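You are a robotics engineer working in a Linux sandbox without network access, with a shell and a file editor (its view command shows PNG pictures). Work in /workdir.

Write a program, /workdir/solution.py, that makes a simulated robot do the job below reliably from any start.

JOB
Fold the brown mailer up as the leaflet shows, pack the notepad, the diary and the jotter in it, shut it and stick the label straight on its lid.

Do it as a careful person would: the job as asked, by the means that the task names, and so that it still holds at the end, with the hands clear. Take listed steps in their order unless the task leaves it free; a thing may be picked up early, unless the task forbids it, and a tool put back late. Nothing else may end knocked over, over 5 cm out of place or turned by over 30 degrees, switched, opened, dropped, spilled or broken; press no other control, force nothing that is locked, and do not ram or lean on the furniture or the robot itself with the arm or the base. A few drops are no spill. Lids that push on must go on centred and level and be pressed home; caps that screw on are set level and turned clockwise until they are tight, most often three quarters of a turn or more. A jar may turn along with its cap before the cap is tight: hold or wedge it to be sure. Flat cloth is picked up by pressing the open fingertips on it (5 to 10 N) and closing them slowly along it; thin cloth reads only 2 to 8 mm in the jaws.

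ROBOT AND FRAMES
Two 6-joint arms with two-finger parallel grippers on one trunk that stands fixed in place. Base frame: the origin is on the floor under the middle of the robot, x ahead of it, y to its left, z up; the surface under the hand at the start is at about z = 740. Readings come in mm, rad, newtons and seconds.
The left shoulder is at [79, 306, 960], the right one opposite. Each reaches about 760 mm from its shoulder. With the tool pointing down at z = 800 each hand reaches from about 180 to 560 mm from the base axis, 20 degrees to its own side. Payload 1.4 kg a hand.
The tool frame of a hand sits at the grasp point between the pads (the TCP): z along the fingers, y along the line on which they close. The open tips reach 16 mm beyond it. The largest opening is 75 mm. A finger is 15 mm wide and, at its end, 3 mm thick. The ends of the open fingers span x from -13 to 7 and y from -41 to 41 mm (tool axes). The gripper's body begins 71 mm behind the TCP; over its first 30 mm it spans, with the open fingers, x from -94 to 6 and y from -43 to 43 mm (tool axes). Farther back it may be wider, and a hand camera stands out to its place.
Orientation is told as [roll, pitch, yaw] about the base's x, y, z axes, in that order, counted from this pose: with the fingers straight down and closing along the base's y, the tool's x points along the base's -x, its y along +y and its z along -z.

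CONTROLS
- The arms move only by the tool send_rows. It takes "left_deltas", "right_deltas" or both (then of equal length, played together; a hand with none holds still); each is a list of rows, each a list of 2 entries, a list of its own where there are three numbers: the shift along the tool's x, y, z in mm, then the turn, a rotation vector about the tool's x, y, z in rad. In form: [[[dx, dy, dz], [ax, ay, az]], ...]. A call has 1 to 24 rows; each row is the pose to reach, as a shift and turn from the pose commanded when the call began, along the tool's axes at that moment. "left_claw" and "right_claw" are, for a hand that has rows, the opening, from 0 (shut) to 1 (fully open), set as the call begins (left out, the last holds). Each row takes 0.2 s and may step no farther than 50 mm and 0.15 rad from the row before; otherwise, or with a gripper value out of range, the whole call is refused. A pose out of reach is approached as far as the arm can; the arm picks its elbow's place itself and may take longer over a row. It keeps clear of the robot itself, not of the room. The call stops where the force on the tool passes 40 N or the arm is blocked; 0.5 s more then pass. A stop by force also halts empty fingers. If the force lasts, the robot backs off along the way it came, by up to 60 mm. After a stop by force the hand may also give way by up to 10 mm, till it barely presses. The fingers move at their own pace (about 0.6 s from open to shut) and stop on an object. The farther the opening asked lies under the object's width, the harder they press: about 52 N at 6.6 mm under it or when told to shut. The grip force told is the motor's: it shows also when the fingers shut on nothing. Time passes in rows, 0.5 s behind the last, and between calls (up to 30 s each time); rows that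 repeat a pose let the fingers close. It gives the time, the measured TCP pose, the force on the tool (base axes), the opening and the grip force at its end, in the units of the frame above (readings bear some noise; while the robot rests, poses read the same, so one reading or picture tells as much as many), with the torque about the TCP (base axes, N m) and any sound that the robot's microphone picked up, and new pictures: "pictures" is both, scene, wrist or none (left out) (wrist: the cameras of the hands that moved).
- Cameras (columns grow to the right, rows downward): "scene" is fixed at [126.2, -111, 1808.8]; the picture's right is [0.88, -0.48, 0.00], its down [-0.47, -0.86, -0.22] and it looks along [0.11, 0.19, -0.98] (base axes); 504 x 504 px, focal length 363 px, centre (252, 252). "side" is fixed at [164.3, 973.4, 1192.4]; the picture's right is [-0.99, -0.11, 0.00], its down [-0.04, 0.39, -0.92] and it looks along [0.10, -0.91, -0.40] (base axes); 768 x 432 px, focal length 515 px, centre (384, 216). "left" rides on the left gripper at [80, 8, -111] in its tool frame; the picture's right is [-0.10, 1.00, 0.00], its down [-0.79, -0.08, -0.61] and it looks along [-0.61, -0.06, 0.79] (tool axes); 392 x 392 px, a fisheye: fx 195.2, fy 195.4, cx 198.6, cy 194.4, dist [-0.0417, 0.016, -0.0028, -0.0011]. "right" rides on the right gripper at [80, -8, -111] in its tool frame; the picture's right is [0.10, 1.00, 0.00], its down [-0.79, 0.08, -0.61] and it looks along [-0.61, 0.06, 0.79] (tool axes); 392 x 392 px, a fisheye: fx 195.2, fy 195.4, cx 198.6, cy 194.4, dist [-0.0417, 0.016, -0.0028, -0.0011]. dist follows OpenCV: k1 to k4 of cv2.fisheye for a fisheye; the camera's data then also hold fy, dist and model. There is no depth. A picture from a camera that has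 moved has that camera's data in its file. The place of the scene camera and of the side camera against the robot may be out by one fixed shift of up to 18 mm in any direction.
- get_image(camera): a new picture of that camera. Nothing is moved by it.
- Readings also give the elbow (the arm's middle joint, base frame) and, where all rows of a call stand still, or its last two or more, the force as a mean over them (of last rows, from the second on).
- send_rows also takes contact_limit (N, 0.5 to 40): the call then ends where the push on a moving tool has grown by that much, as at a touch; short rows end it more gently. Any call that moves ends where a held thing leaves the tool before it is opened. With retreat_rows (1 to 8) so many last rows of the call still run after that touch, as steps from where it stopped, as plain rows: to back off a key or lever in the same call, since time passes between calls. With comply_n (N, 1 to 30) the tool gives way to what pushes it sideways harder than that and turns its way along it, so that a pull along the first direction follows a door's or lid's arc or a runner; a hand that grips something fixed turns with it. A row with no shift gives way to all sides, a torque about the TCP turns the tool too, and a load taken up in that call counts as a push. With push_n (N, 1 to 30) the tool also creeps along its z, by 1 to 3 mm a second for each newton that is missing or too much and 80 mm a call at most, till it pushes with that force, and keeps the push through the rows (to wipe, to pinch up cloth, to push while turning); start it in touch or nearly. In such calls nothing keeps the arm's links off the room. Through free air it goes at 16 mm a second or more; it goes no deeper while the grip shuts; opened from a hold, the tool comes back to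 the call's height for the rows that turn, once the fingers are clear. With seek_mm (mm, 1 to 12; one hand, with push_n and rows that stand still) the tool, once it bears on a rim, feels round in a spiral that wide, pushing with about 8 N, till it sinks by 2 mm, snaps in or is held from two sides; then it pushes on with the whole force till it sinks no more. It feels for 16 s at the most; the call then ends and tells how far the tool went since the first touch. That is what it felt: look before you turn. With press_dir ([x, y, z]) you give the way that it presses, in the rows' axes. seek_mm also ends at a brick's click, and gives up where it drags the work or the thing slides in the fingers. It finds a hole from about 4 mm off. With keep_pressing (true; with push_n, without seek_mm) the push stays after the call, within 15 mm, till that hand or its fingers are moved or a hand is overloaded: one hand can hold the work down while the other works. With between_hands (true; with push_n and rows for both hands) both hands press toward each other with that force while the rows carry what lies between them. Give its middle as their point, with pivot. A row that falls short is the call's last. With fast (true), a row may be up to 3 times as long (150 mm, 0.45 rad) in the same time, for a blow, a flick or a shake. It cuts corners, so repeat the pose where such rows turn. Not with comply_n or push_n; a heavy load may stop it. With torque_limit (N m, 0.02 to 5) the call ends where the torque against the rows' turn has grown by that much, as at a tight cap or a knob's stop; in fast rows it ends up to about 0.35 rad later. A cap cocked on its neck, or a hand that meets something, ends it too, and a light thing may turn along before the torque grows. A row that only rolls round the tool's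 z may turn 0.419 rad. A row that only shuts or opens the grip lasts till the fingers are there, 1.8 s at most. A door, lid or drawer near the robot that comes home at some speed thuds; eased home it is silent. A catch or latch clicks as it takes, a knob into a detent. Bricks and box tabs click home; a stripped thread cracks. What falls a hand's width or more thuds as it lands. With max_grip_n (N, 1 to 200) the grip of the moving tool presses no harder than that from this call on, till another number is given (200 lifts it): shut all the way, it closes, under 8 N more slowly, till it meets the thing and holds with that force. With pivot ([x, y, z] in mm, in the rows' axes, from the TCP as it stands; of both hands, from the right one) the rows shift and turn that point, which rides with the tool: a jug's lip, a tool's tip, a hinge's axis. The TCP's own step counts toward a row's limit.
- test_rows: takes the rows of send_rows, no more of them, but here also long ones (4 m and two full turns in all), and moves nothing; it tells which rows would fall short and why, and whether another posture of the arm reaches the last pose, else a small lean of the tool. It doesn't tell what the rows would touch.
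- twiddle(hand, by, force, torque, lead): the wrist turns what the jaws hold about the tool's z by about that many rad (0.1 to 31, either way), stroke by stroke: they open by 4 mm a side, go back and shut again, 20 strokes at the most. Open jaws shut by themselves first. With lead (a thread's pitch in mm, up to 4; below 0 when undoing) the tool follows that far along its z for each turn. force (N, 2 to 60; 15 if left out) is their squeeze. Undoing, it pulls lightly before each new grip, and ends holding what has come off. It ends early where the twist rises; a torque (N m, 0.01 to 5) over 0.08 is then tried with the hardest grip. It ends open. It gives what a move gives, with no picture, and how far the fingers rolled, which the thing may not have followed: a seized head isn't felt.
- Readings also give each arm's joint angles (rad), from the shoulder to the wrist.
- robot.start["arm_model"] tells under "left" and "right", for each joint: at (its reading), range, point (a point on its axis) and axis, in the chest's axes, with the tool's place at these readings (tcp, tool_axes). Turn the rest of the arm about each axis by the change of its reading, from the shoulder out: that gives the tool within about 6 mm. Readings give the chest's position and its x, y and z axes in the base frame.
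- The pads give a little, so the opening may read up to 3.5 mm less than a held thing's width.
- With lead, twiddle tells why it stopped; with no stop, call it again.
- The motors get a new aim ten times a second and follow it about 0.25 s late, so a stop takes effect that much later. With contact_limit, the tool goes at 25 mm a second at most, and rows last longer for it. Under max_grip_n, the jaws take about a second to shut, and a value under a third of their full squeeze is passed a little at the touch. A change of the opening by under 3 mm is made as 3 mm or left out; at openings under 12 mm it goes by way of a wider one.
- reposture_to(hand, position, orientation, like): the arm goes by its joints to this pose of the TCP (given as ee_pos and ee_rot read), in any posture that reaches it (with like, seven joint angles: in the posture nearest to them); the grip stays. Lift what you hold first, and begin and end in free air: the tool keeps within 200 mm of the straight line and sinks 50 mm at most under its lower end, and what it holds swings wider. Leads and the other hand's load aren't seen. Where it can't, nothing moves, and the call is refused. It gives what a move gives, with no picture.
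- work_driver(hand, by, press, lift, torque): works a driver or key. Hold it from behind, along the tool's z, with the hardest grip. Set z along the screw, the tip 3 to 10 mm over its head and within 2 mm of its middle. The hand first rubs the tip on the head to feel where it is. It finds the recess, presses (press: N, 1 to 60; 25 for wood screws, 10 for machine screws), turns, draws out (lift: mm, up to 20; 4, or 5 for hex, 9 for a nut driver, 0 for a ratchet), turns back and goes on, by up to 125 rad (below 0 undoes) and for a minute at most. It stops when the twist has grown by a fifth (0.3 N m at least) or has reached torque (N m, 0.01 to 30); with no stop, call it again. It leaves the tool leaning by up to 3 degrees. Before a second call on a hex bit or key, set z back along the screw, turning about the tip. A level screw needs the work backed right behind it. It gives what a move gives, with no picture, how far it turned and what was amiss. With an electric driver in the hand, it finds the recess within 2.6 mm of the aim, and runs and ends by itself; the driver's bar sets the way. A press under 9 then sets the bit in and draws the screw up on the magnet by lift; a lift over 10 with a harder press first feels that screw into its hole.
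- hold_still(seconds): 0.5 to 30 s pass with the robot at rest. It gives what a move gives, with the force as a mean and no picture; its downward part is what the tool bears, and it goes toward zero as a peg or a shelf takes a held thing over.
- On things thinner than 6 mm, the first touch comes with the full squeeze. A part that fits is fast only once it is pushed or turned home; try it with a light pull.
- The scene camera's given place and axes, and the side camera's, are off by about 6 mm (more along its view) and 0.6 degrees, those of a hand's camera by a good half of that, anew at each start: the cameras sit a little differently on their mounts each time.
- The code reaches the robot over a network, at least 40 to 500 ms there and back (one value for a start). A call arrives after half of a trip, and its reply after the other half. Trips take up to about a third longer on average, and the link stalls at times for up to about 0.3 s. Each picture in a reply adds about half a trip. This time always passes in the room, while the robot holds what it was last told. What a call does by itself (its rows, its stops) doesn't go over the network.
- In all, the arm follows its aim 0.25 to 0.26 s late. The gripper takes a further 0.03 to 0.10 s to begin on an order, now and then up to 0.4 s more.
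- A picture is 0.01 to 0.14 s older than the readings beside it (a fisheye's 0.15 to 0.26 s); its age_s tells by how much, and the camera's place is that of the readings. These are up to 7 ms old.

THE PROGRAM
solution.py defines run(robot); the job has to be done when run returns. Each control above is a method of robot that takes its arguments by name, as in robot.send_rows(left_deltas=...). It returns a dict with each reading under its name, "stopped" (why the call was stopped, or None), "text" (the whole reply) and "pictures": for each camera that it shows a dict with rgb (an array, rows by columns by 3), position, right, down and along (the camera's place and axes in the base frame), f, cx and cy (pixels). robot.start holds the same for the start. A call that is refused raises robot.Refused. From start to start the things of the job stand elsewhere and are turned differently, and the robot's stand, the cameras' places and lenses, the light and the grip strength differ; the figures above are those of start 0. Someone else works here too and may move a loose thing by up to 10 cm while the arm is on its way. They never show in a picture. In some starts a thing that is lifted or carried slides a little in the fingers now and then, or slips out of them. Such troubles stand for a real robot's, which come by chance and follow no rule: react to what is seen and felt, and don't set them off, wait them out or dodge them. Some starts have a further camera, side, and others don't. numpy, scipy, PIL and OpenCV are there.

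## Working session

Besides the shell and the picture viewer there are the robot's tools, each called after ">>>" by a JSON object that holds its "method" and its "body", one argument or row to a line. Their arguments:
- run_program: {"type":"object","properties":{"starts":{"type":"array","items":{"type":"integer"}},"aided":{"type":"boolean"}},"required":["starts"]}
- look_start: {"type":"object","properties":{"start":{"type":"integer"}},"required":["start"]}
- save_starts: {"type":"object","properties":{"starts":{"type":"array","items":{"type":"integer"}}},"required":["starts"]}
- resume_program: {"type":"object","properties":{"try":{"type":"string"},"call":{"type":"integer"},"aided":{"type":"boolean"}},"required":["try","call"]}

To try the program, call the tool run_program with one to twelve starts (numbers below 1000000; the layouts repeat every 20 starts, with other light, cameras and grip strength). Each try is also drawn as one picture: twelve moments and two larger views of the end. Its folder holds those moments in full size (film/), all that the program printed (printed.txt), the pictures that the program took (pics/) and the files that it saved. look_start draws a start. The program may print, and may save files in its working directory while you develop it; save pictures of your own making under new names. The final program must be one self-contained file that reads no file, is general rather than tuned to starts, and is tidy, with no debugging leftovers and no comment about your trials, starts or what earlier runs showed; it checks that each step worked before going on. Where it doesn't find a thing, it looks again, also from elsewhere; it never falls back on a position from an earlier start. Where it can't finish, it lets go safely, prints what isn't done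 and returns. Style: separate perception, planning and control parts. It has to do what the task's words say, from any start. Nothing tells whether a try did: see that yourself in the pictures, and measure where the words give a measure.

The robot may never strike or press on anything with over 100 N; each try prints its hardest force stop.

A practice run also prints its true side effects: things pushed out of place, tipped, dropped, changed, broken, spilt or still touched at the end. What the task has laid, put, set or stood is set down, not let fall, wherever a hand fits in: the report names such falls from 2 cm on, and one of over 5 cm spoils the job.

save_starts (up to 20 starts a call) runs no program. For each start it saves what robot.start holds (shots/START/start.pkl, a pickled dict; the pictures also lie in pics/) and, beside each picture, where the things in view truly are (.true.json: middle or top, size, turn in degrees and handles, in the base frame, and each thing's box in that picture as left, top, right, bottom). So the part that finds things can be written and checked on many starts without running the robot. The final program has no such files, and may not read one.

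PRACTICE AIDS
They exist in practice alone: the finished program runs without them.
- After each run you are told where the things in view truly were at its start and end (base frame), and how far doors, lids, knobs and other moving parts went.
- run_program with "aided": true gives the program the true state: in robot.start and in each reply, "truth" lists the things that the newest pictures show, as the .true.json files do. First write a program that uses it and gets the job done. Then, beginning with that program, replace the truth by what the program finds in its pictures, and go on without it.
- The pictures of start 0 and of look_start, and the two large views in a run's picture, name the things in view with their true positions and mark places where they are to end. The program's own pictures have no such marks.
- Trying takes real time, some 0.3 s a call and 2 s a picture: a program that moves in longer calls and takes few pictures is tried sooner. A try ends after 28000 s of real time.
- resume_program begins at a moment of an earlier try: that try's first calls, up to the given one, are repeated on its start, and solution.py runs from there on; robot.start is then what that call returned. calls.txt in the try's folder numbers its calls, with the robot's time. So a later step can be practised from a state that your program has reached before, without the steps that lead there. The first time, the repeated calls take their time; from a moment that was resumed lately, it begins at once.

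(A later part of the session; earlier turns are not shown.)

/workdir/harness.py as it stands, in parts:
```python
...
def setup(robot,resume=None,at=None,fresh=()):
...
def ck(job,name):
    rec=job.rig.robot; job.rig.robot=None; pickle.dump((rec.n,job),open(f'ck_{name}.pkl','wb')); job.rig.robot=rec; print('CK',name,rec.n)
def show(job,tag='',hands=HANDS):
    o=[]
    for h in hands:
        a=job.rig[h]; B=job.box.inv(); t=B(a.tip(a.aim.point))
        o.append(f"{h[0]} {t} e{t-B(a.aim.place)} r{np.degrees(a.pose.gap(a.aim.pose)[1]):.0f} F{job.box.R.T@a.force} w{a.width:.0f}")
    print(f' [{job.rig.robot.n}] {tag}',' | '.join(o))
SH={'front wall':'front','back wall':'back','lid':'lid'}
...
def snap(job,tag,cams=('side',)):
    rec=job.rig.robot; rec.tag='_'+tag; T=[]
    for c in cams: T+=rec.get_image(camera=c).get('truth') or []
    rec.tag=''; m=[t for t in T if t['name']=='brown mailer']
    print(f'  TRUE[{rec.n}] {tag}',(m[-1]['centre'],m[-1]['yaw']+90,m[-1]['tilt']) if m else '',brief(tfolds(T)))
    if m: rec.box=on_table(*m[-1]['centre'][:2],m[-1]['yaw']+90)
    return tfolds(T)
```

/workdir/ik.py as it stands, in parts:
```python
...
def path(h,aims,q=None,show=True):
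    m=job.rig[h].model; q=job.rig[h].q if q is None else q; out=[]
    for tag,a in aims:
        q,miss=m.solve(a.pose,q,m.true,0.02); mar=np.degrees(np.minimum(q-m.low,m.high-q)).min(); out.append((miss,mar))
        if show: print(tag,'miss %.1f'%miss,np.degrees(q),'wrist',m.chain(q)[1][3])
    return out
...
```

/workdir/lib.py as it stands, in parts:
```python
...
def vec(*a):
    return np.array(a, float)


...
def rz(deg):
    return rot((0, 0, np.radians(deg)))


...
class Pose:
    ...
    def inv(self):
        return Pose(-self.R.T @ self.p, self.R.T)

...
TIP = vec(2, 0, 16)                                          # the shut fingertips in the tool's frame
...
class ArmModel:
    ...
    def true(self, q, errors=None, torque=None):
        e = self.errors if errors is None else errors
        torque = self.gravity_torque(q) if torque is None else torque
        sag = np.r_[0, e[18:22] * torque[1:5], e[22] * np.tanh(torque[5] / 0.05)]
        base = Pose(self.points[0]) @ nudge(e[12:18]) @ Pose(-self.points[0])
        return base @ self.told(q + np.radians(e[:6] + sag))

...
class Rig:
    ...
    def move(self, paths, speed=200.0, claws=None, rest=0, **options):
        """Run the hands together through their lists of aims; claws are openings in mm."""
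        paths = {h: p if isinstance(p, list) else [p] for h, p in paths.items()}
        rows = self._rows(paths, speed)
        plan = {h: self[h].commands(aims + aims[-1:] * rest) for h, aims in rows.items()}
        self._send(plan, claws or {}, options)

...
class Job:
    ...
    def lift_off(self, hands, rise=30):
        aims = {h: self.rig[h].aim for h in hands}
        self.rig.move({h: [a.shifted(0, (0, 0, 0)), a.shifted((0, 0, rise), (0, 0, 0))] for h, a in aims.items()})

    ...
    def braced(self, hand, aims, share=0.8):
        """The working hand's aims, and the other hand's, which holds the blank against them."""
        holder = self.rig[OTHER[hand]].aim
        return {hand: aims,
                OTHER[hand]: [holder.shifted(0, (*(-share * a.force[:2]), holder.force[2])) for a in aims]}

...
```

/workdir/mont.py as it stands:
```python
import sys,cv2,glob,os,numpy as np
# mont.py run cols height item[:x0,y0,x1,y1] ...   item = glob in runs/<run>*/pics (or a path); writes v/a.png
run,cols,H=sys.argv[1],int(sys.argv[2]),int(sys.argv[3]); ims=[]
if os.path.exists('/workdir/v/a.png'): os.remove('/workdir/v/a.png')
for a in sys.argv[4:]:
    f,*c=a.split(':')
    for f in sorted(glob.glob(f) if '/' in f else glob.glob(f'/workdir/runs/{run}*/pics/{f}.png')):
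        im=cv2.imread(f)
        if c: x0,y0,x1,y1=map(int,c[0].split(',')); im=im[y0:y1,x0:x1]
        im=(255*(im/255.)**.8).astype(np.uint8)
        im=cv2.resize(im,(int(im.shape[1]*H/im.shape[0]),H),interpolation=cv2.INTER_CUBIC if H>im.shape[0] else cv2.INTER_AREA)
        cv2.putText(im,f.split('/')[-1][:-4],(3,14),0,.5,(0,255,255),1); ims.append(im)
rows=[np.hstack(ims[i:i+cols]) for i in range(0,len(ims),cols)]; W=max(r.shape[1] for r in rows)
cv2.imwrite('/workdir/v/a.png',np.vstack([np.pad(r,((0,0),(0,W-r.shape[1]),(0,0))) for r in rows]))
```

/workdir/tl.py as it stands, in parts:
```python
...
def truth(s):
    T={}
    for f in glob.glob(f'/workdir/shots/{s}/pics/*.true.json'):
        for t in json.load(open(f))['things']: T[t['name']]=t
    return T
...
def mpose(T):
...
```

```bash
cd /workdir; cat runs/030_start15/log.txt; python3 mont.py 030 5 240 'p*_side:130,20,560,400' 'p*_[af]*_left'
```

```text
resumed at 52 off 0.2
 [58] in l [171.8  79.7   7.7] e[-3.2 -4.3  2.7] r1 F[ 0.5  2.1 -1.4] w75 | r [-88.5  44.    0.9] e[-1.9 -0.5 -1.3] r0 F[-0.6 -4.1 18.2] w0
  TRUE[59] u ([344.0, -4.0, 744.0], 4.0, 3) back=1 front=3 Lw=25
 [60] 30 l [140.2  85.4 113.9] e[-4.2  1.4 -3.3] r1 F[ 5.6 -0.8 -2.1] w75 | r [-87.2  43.    0.8] e[-0.6 -1.5 -1.3] r0 F[ 1.3  0.  18.3] w0
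  TRUE[62] a ([338.0, -4.0, 768.0], 4.0, 26) back=7 front=26 Lw=21 lid=3
 [63] 60 l [ 56.6  85.7 200.6] e[-2.7  1.7 -2.8] r1 F[ 4.1  0.3 -0.2] w75 | r [-86.8  42.9   0.9] e[-0.2 -1.6 -1.3] r0 F[-0.7 -0.  17.7] w0
  TRUE[65] a ([318.0, -5.0, 791.0], 4.0, 56) back=7 front=55 Lw=16 lid=3
 [66] 90 l [-48.9  83.1 242.3] e[ 8.6 -0.9  6.8] r2 F[5.2 0.3 2.8] w75 | r [-86.4  42.3   0.9] e[ 0.2 -2.2 -1.3] r1 F[-1.4 -1.3 16.3] w0
  TRUE[68] a ([292.0, -7.0, 800.0], 4.0, 83) back=6 front=83 Lw=16 lid=4
 [69] down l [175.5  86.7  10.2] e[ 0.8  2.7 -2. ] r1 F[-8.   0.7  3.4] w75 | r [-86.6  42.1   0.9] e[-0.  -2.4 -1.3] r1 F[ 0.4 -1.5 15.7] w0
  TRUE[71] a ([343.0, -3.0, 753.0], 4.0, 12) back=-1 front=12 Lo=2 Lw=15
  TRUE[74] free ([344.0, -3.0, 749.0], 4.0, 5) back=-1 front=26 Lo=1 Lw=17
CK A 74
```

View /workdir/v/a.png

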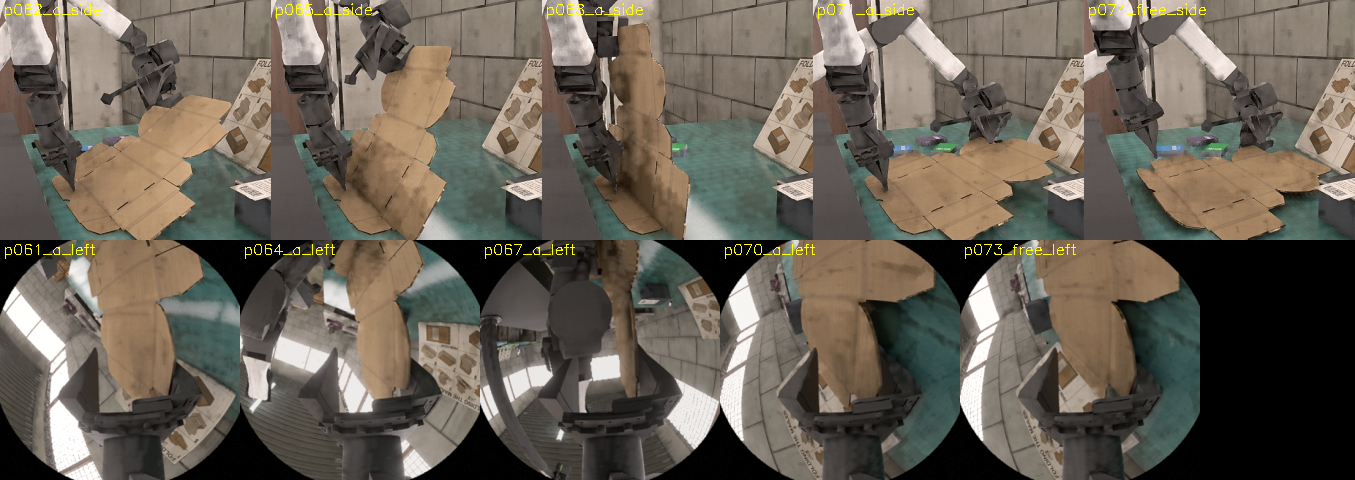

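```bash
cd /workdir
cat > solution.py <<'E'
import sys
sys.path.insert(0,'/workdir')
from harness import *
@guard
def run(robot):
    job,rec=setup(robot,('027','in')); rig=job.rig
    A=job.aim; here=job.here; L,R='left','right'; Z=vec(0,0,1)
    T=(0,0,60)
    def at(b,M,w,down=0,r=116,v=82,off=1.5):
        t=np.radians(b); rad=vec(np.cos(t),0,np.sin(t)); tg=vec(-np.sin(t),0,np.cos(t))
        a=A(L,vec(59,v,1.5)+r*rad-off*tg,T,M/r*tg-down*rad,TIP+(0,w/2,0))
        a.R=a.R@rz(min(b,135)); return a
    rig.move(job.braced(L,[at(b,M,75,r=r) for b,M,r in ((8,250,125),(15,400,123),(30,420,120),(45,420,118),(60,420,116),(75,420,116),(88,420,116))]),speed=80,rest=1); show(job,'88'); snap(job,'b',(L,'side'))
    rig.move({L:at(88,420,3)},claws={L:0},max_grip_n=14,rest=2); show(job,'pinch'); snap(job,'b',(L,'side'))
    rig.move({L:at(90,420,3,down=11)},rest=1); show(job,'down')
    job.lift_off([R],40); rig.move({R:A(R,(-60,260,110),(-60,10,10))}); show(job,'left'); snap(job,'b',(L,'side')); ck(job,'b90')
    for leg in (((100,11),(110,9),(120,7),(130,5)),((140,4),(150,3),(162,3))):
        rig.move({L:[at(b,480,3,d) for b,d in leg]},speed=80,rest=1); show(job,str(leg[-1]),[L]); snap(job,'b',(L,'side'))
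    rig.move({L:[at(b,M,3,d) for b,M,d in ((145,250,3),(125,150,3),(105,50,2),(88,0,1))]},speed=120,rest=1); show(job,'back',[L]); snap(job,'b',(L,'side')); ck(job,'over')
    rig.move({L:[at(b,-50,3,0.5) for b in (70,55,40,25)]},speed=120,rest=1); show(job,'tipped',[L]); snap(job,'b',(L,'side',R)); ck(job,'tipped')
E
```

```text
(no output)
```

>>> {"method": "resume_program", "body": {
  "try": "runs/027_start15",
  "call": 64,
  "aided": true
}}

```text
start 15: the program ran to its end; ended at 116 s after 24 calls; force stops 0; side effects: order box lid is still touched; order box left dust is still touched; picture: runs/031_start15/film.png
truly, at the start (base frame, mm): brown mailer middle [322.0, -11.0, 741.0], turned -82.0 degrees; notepad middle [342.0, 322.0, 748.0], turned -13.0 degrees; brown mailer inside top [326.0, -10.0, 743.0], turned -82.0 degrees; diary middle [472.0, 390.0, 748.0], turned 6.0 degrees; jotter middle [472.0, 270.0, 748.0], turned -127.0 degrees; label middle [506.0, -268.0, 815.0], turned -88.0 degrees; brown mailer front wall middle [235.0, -23.0, 741.0], turned to 0.0 degrees (shut 90.0, open 0.0); brown mailer left inner wall middle [295.0, 189.0, 741.0], turned to 0.0 degrees (shut 90.0, open 0.0); brown mailer right front ear middle [254.0, -153.0, 741.0], turned to -0.0 degrees (shut 90.0, open 0.0); brown mailer right outer wall middle [341.0, -147.0, 741.0], turned to 0.0 degrees (shut 90.0, open 0.0); brown mailer left wall top middle [299.0, 157.0, 741.0], turned to 0.0 degrees (shut 90.0, open 0.0); brown mailer left back ear middle [390.0, 131.0, 741.0], turned to 0.0 degrees (shut 90.0, open 0.0); brown mailer left front ear middle [219.0, 107.0, 741.0], turned to -0.0 degrees (shut 90.0, open 0.0); brown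 mailer back wall middle [410.0, 1.0, 741.0], turned to -0.0 degrees (shut 90.0, open 0.0); brown mailer left outer wall middle [304.0, 125.0, 741.0], turned to 0.0 degrees (shut 90.0, open 0.0); brown mailer right wall top middle [345.0, -179.0, 741.0], turned to 0.0 degrees (shut 90.0, open 0.0)
truly, at the end (base frame, mm): brown mailer middle [385.0, -35.0, 768.0], turned -75.0 degrees; notepad middle [342.0, 322.0, 748.0], turned -13.0 degrees; brown mailer inside top [389.0, -34.0, 768.0], turned -75.0 degrees; diary middle [472.0, 390.0, 748.0], turned 6.0 degrees; jotter middle [472.0, 270.0, 748.0], turned -127.0 degrees; label middle [506.0, -268.0, 815.0], turned -88.0 degrees; brown mailer left lid wing middle [499.0, 117.0, 807.0], turned to 20.4 degrees (shut 90.0, open 0.0); brown mailer left back ear middle [425.0, 111.0, 756.0], turned to 0.1 degrees (shut 90.0, open 0.0); brown mailer lid middle [532.0, 4.0, 800.0], turned to 1.1 degrees (shut 90.0, open 0.0); brown mailer right front ear middle [344.0, -182.0, 807.0], turned to 0.0 degrees (shut 90.0, open 0.0); brown mailer back wall middle [460.0, -15.0, 756.0], turned to 56.2 degrees (shut 90.0, open 0.0); brown mailer tuck flap middle [600.0, 23.0, 843.0], turned to 0.1 degrees (shut 90.0, open 0.0); brown mailer left outer wall middle [349.0, 98.0, 768.0], turned to 0.9 degrees (shut 90.0, open 0.0); brown mailer left wall top middle [341.0, 129.0, 769.0], turned to 1.3 degrees (shut 90.0, open 0.0); brown mailer right inner wall middle [438.0, -229.0, 770.0], turned to 1.0 degrees (shut 90.0, open 0.0); brown mailer left inner wall middle [334.0, 160.0, 771.0], turned to 1.0 degrees (shut 90.0, open 0.0)
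truly, parts that move: brown mailer front wall turns from 90 (shut) to 0 (open) degrees: 0 at the start, 0 to 1.4 on the way, 0.9 at the end; brown mailer left inner wall turns from 90 (shut) to 0 (open) degrees: 0 at the start, 0 to 1 on the way, 1 at the end; brown mailer right front ear turns from 90 (shut) to 0 (open) degrees: -0 at the start, -0 to -0 on the way, 0 at the end; brown mailer right outer wall turns from 90 (shut) to 0 (open) degrees: 0 at the start, 0 to 0 on the way, 0 at the end; brown mailer left wall top turns from 90 (shut) to 0 (open) degrees: 0 at the start, 0 to 1.3 on the way, 1.3 at the end; brown mailer left back ear turns from 90 (shut) to 0 (open) degrees: 0 at the start, -3.6 to 0.1 on the way, 0.1 at the end; brown mailer left front ear turns from 90 (shut) to 0 (open) degrees: -0 at the start, -0 to -0 on the way, 0 at the end; brown mailer back wall turns from 90 (shut) to 0 (open) degrees: -0 at the start, -0 to 137.6 on the way, 56.2 at the end
```

```bash
cd /workdir; cat runs/031_start15/log.txt; python3 mont.py 031 5 240 'p*_side:130,20,560,400' 'p*_left' 'p*_right'
```

```text
resumed at 64 off 0.5
 [65] 88 l [ 60.3  82.6 116.1] e[-4.2  0.6 -1.3] r1 F[ 7.1  1.5 -0.3] w75 | r [-36.5  27.2   1.8] e[-0.7 -2.8 -1.7] r0 F[-3.4 -1.4 18.6] w0
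  TRUE[67] b ([343.0, -3.0, 741.0], 3.0, 0) back=85 front=1 Lw=16 lid=7
 [68] pinch l [ 51.2  80.8 113.5] e[-13.4  -1.2  -3.9] r3 F[-3.8 -0.7  0.6] w33 | r [-36.5  27.3   1.8] e[-0.7 -2.7 -1.7] r0 F[-3.2 -1.3 18.5] w0
  TRUE[70] b ([343.0, -3.0, 741.0], 3.0, 0) back=85 front=1 Lw=16 lid=6
 [71] down l [51.8 89.  97.7] e[ -8.7   7.  -19.8] r3 F[ 5. -2.  5.] w3 | r [-36.5  27.3   1.8] e[-0.7 -2.7 -1.7] r0 F[-2.7 -1.5 18.2] w0
 [73] left l [51.5 89.1 97.8] e[ -9.    7.1 -19.7] r3 F[ 4.  -0.7  5.5] w3 | r [ -59.3 -260.6  111.2] e[ 0.7 -0.6  1.2] r1 F[-0.5  0.5 -1.9] w0
  TRUE[75] b ([343.0, -3.0, 741.0], 3.0, 0) back=93 Lw=4 lid=-2
CK b90 75
 [76] (130, 5) l [-16.   88.   84.7] e[-1.6  6.  -6.6] r2 F[3.  0.3 2.4] w3
  TRUE[78] b ([294.0, -1.0, 741.0], -14.0, 0) back=119 Lw=-1 lid=4
 [79] (162, 3) l [-27.7  70.8  64.4] e[ 23.1 -11.2  25.7] r9 F[-0.8  3.6 11.5] w3
  TRUE[81] b ([296.0, -24.0, 741.0], -20.0, 0) back=138 front=1 Lbe=-4 lid=2
 [82] back l [ 62.1  87.8 108.2] e[-2.4  5.8 -9.2] r2 F[-5.5  0.1 -0.6] w3
  TRUE[84] b ([344.0, -16.0, 757.0], 5.0, 6) back=83 Li=1 Lo=2 Lt=1 Lw=3 lid=2
CK over 84
 [85] tipped l [156.2  80.   50.3] e[-8.6 -2.   1.1] r2 F[-6.2 -0.1  2.2] w6
  TRUE[88] b ([385.0, -35.0, 768.0], 15.0, 26) back=56 Li=1 Lo=1 Lt=1 Lw=20 lid=1 Ri=1
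CK tipped 88
```

View /workdir/v/a.png

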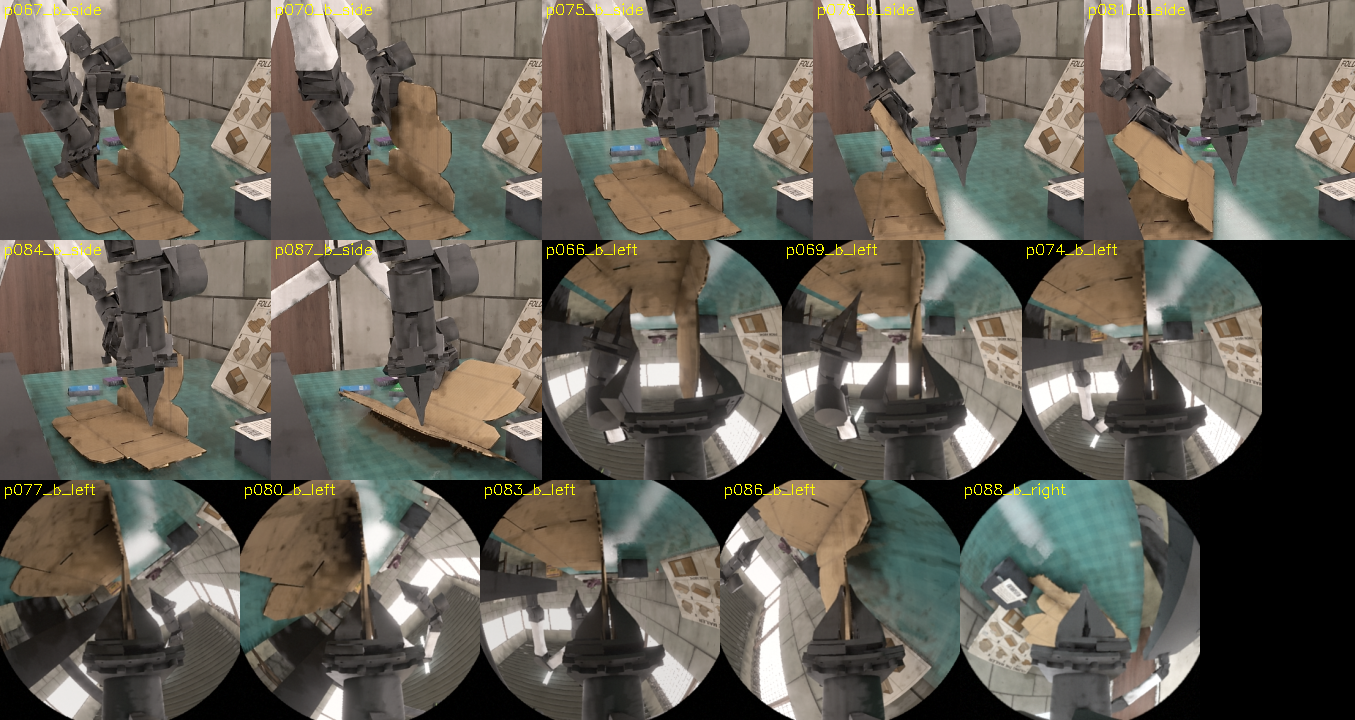

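```bash
cd /workdir
python3 - <<'E'
import tl,lib,numpy as np
np.set_printoptions(precision=1,suppress=True)
from harness import SH
acc={}
for s in range(20):
    T=tl.truth(s); P=tl.mpose(T).inv()
    for n,t in T.items():
        if n.startswith('brown mailer'): acc.setdefault(n,[]).append(P(t['centre']))
for n,a in acc.items(): print(n,np.mean(a,0),len(a))
T=tl.truth(15); print([t for n,t in T.items() if 'inside' in n or 'front wall' in n])
import json,glob
print(json.load(open(glob.glob('shots/15/pics/*scene.true.json')[0])).keys())
print([t for t in json.load(open(glob.glob('shots/15/pics/*scene.true.json')[0]))['things'] if 'inside' in t['name']])
E
```

```text
Traceback (most recent call last):
  File "<stdin>", line 8, in <module>
KeyError: 'centre'
```

```bash
cd /workdir; ls; wc -l src/*.py harness.py solution.py; cat src/a_geometry.py src/b_arm.py
```

```text
__pycache__
build.py
col.py
dev.py
geo0.py
harness.py
ik.py
lib.py
mont.py
pics
runs
shots
solution.py
src
start0
t1.py
t10.py
t2.py
t3.py
t4.py
t5.py
t6.py
t7.py
t8.py
t9.py
tl.py
v
  169 src/a_geometry.py
  122 src/b_arm.py
  179 src/c_vision.py
   96 src/d_scene.py
  154 src/e_control.py
  121 src/g_job.py
   61 harness.py
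   20 solution.py
  922 total
"""Fold a roll-end mailer, pack three books into it, shut it and label it.

Lengths are in mm and angles in degrees unless a name says otherwise.  The
mailer's frame has its origin under the middle of the floor panel, u toward
the lid, v to the left and z up.
"""
import re

import cv2
import numpy as np
from scipy import ndimage
from scipy.optimize import least_squares
from scipy.spatial.transform import Rotation

# =============================================================================
# Geometry
# =============================================================================

TABLE_Z = 740.0
HANDS = ("left", "right")
SIDE = {"left": 1, "right": -1}
OTHER = {"left": "right", "right": "left"}
TOOL_DOWN = np.diag([-1.0, 1.0, -1.0])


def vec(*a):
    return np.array(a, float)


def unit(v):
    return np.asarray(v, float) / np.linalg.norm(v)


def rot(w):
    """Rotation matrix of a rotation vector (rad)."""
    x, y, z = w
    angle = (x * x + y * y + z * z) ** 0.5
    if angle < 1e-12:
        return np.eye(3)
    k = np.array([[0, -z, y], [z, 0, -x], [-y, x, 0]]) / angle
    return np.eye(3) + np.sin(angle) * k + (1 - np.cos(angle)) * (k @ k)


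def rotvec(matrix):
    return Rotation.from_matrix(matrix).as_rotvec()


def rx(deg):
    return rot((np.radians(deg), 0, 0))


def ry(deg):
    return rot((0, np.radians(deg), 0))


def rz(deg):
    return rot((0, 0, np.radians(deg)))


def wrap(deg, period=360.0):
    return (deg + period / 2) % period - period / 2


class Pose:
    """A rigid motion: a rotation R, then a shift p."""

    def __init__(self, p=(0, 0, 0), R=None):
        self.p = np.array(p, float)
        self.R = np.eye(3) if R is None else R

    def __matmul__(self, other):
        return Pose(self.p + self.R @ other.p, self.R @ other.R)

    def __call__(self, points):
        return np.asarray(points, float) @ self.R.T + self.p

    def inv(self):
        return Pose(-self.R.T @ self.p, self.R.T)

    def shifted(self, d):
        return Pose(self.p + d, self.R)

    def toward(self, other, share):
        turn = rotvec(self.R.T @ other.R)
        return Pose(self.p + share * (other.p - self.p), self.R @ rot(share * turn))

    def gap(self, other):
        """Distance (mm) and angle (rad) to another pose."""
        return np.linalg.norm(other.p - self.p), np.linalg.norm(rotvec(self.R.T @ other.R))

    @property
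    def yaw(self):
        return np.degrees(np.arctan2(self.R[1, 0], self.R[0, 0]))


def on_table(x, y, yaw):
    return Pose((x, y, TABLE_Z), rz(yaw))


# ---- The die-cut blank ------------------------------------------------------

CARD = 3.0


def arc(u, v, radius, start, end, n=6):
    return [(u + radius * np.cos(a), v + radius * np.sin(a)) for a in np.radians(np.linspace(start, end, n))]


def both_sides(half):
    return half + [(u, -v) for u, v in reversed(half)]


def die_cut():
    """name -> (parent, a point of its crease, the crease's axis, outline), parents first."""
    panels = {
        "floor": (None, None, None, both_sides([(-59, 108.2), (59, 108.2)])),
        "front": ("floor", (-59, 0), (0, 1),
                  both_sides([(-106.5, 0.01), (-107.8, 5), (-111.5, 8.7), (-116.5, 10), (-116.5, 105), (-59, 105)])),
        "back": ("floor", (59, 0), (0, -1), both_sides([(59, 105), (117, 105)])),
        "lid": ("back", (117, 0), (0, -1), both_sides([(117, 97.5), (231, 97.5)])),
        "tuck": ("lid", (231, 0), (0, -1), both_sides([(231, 92.5)] + arc(263.5, 72.5, 20, 90, 0))),
    }
    ear = [(61.5, 105), (61.5, 155), (65, 159.5), (100, 159.5), (114, 135), (115, 105)]
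    flaps = {
        "front ear": ("front", 105, [(-u, v) for u, v in ear]),
        "back ear": ("back", 105, ear),
        "outer": ("floor", 108.2, [(-59, 108.2), (-59, 166.3), (59, 166.3), (59, 108.2)]),
        "top": ("outer", 166.3, [(-56, 166.3), (-56, 173.2), (56, 173.2), (56, 166.3)]),
        "inner": ("top", 173.2, [(-56, 173.2), (-53, 228.5), (53, 228.5), (56, 173.2)]),
        "wing": ("lid", 97.5, [(119.5, 97.5), (125, 113), (135, 126), (150, 137), (169, 146), (207.5, 146),
                               (225, 97.5)]),
    }
    for hand, s in SIDE.items():
        for name, (parent, v, outline) in flaps.items():
            parent = f"{hand} {parent}" if parent in flaps else parent
            panels[f"{hand} {name}"] = (parent, (0, s * v), (s, 0), [(a, s * b) for a, b in outline])
    return panels


PANELS = die_cut()
CREASES = [name for name in PANELS if name != "floor"]


def panel_poses(folds):
    """Where each panel's flat coordinates go, in the mailer's frame, at these crease angles."""
    poses = {}
    for name, (parent, point, axis, _) in PANELS.items():
        if parent is None:
            poses[name] = Pose()
            continue
        R = rot(np.radians(folds.get(name, 0.0)) * vec(*axis, 0))
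        pivot = vec(*point, CARD / 2)
        poses[name] = poses[parent] @ Pose(pivot - R @ pivot, R)
    return poses


def outline_samples(outline, spacing):
    """Points along a polygon, with the outward normal at each."""
    corners = np.array(outline, float)
    following = np.roll(corners, -1, 0)
    sense = np.sign(np.sum(corners[:, 0] * following[:, 1] - corners[:, 1] * following[:, 0]))
    points, normals = [], []
    for a, b in zip(corners, following):
        length = np.linalg.norm(b - a)
        count = int(round(length / spacing))
        for i in range(count):
            points.append(a + (b - a) * (i + 0.5) / count)
            normals.append(sense * vec(b[1] - a[1], a[0] - b[0]) / length)
    return np.array(points), np.array(normals)


# =============================================================================
# The arm's model
# =============================================================================

JOINTS = [0, 1, 3, 4, 5, 6]                                  # the third listed joint is a dummy
STIFFNESS = vec(80, 80, 80, 12, 12, 12)                      # N m / rad
FRICTION = np.radians([0.26, 0.75, 0.55, 0.42, 0.44, 0.40])  # how far a moving joint trails its aim
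TIP = vec(2, 0, 16)                                          # the shut fingertips in the tool's frame
FULL_OPENING = 75.0


def camera_mount(hand):
    s = SIDE[hand]
    axes = np.column_stack([(-0.097 * s, 0.9953, 0), (-0.7875, -0.0767 * s, -0.6115), (-0.6086, -0.0595 * s, 0.7913)])
    return Pose((80.3, 7.9 * s, -111.3), Rotation.from_matrix(axes).as_matrix())


def nudge(x):
    """A small rigid motion from three shifts and three turns."""
    return Pose(x[:3], rot(np.radians(x[3:6])))


class ArmModel:
    """Kinematics of one arm, as its motors tell it and, after calibration, as it truly is.

    errors: joint offsets (6), camera mount (6), arm base (6), sag under gravity (5).
    """

    ERROR_MEAN = np.r_[np.zeros(16), -0.8, 0, 0.05, 0.04, 0.25, 0.5, 0.4]
    ERROR_SIGMA = np.r_[[1.5] * 6, [3.0] * 3, [0.4] * 3, [4.0] * 3, 1.0, 1.5, 0.5, 0.03, 0.05, 0.15, 0.4, 0.3]

    def __init__(self, start, hand):
        model = start["arm_model"][hand]
        chest = Pose(start["chest position"], np.array(start["chest axes"], float).T)
        self.at = np.array(model["at"])[JOINTS]
        self.low, self.high = np.array(model["range"])[JOINTS].T
        self.points = chest(np.array(model["point"])[JOINTS])
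        self.axes = np.array([unit(a) for a in np.array(model["axis"])[JOINTS]]) @ chest.R.T
        self.home = chest @ Pose(model["tcp"], Rotation.from_matrix(np.array(model["tool_axes"]).T).as_matrix())
        self.mount = camera_mount(hand)
        self.errors = self.ERROR_MEAN.copy()

    def chain(self, q):
        """The tool's pose, and a point on and the direction of each joint's axis."""
        R, shift = np.eye(3), np.zeros(3)
        points, axes = np.empty((6, 3)), np.empty((6, 3))
        for i in range(6):
            points[i], axes[i] = R @ self.points[i] + shift, R @ self.axes[i]
            R = R @ rot(self.axes[i] * (q[i] - self.at[i]))
            shift = points[i] - R @ self.points[i]
        return Pose(shift, R) @ self.home, points, axes

    def told(self, q):
        return self.chain(q)[0]

    def gravity_torque(self, q):
        tool, points, axes = self.chain(q)
        centres = np.array([points[0], (points[1] + points[2]) / 2, (points[2] + points[3]) / 2,
                            points[4], points[5], tool((-40, 0, -85))])
        weights = np.triu(np.ones((6, 6))) * vec(0, 1.3, 1.0, 0.45, 0.4, 0.7) * 9.81e-3
        lever = weights @ centres - weights.sum(1)[:, None] * points
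        return lever[:, 0] * axes[:, 1] - lever[:, 1] * axes[:, 0]

    def true(self, q, errors=None, torque=None):
        e = self.errors if errors is None else errors
        torque = self.gravity_torque(q) if torque is None else torque
        sag = np.r_[0, e[18:22] * torque[1:5], e[22] * np.tanh(torque[5] / 0.05)]
        base = Pose(self.points[0]) @ nudge(e[12:18]) @ Pose(-self.points[0])
        return base @ self.told(q + np.radians(e[:6] + sag))

    def camera(self, q, errors=None, torque=None):
        e = self.errors if errors is None else errors
        return self.true(q, e, torque) @ self.mount @ nudge(e[6:12])

    def solve(self, target, seed, forward=None, margin=0.0):
        """Joint angles that bring the tool to a pose, and what is left over (mm)."""
        q = np.array(seed, float)
        for _ in range(40):
            tool, points, axes = self.chain(q)
            now = forward(q) if forward else tool
            miss = np.r_[target.p - now.p, 200 * rotvec(target.R @ now.R.T)]
            if np.linalg.norm(miss) < 0.05:
                break
            J = np.hstack([np.cross(axes, tool.p - points), 200 * axes]).T
            step = J.T @ np.linalg.solve(J @ J.T + 25 * np.eye(6), miss)
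            q = np.clip(q + step * min(1.0, 0.4 / np.abs(step).max()), self.low + margin, self.high - margin)
        return q, np.linalg.norm(miss)

    def give(self, q, aim):
        """How far the soft joints must be aimed beyond q to exert the aim's force and torque."""
        tool, points, axes = self.chain(q)
        return (np.cross(axes, tool(aim.point) - points) @ aim.force + axes @ aim.torque) * 1e-3 / STIFFNESS


def hand_axes(yaw=0.0, forward=0.0, left=0.0):
    """The tool turned by yaw about the vertical, its fingers then swung forward and to the left."""
    swing = np.radians(vec(left, -forward, 0))
    return rot(swing) @ rz(yaw) @ TOOL_DOWN


class Aim:
    """Where a point of the tool shall be, how the tool is turned, and what force it shall exert there."""

    torque = np.zeros(3)

    def __init__(self, place, R, force=(0, 0, 0), point=TIP, torque=(0, 0, 0)):
        self.place, self.R = np.array(place, float), R
        self.force, self.point, self.torque = (np.array(a, float) for a in (force, point, torque))

    @property
    def pose(self):
        return Pose(self.place - self.R @ self.point, self.R)

    def toward(self, other, share):
        here = Pose(self.pose(other.point), self.R).toward(Pose(other.place, other.R), share)
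        return Aim(here.p, here.R, self.force + share * (other.force - self.force), other.point,
                   self.torque + share * (other.torque - self.torque))

    def shifted(self, d, force=None):
        return Aim(self.place + d, self.R, self.force if force is None else force, self.point)
```

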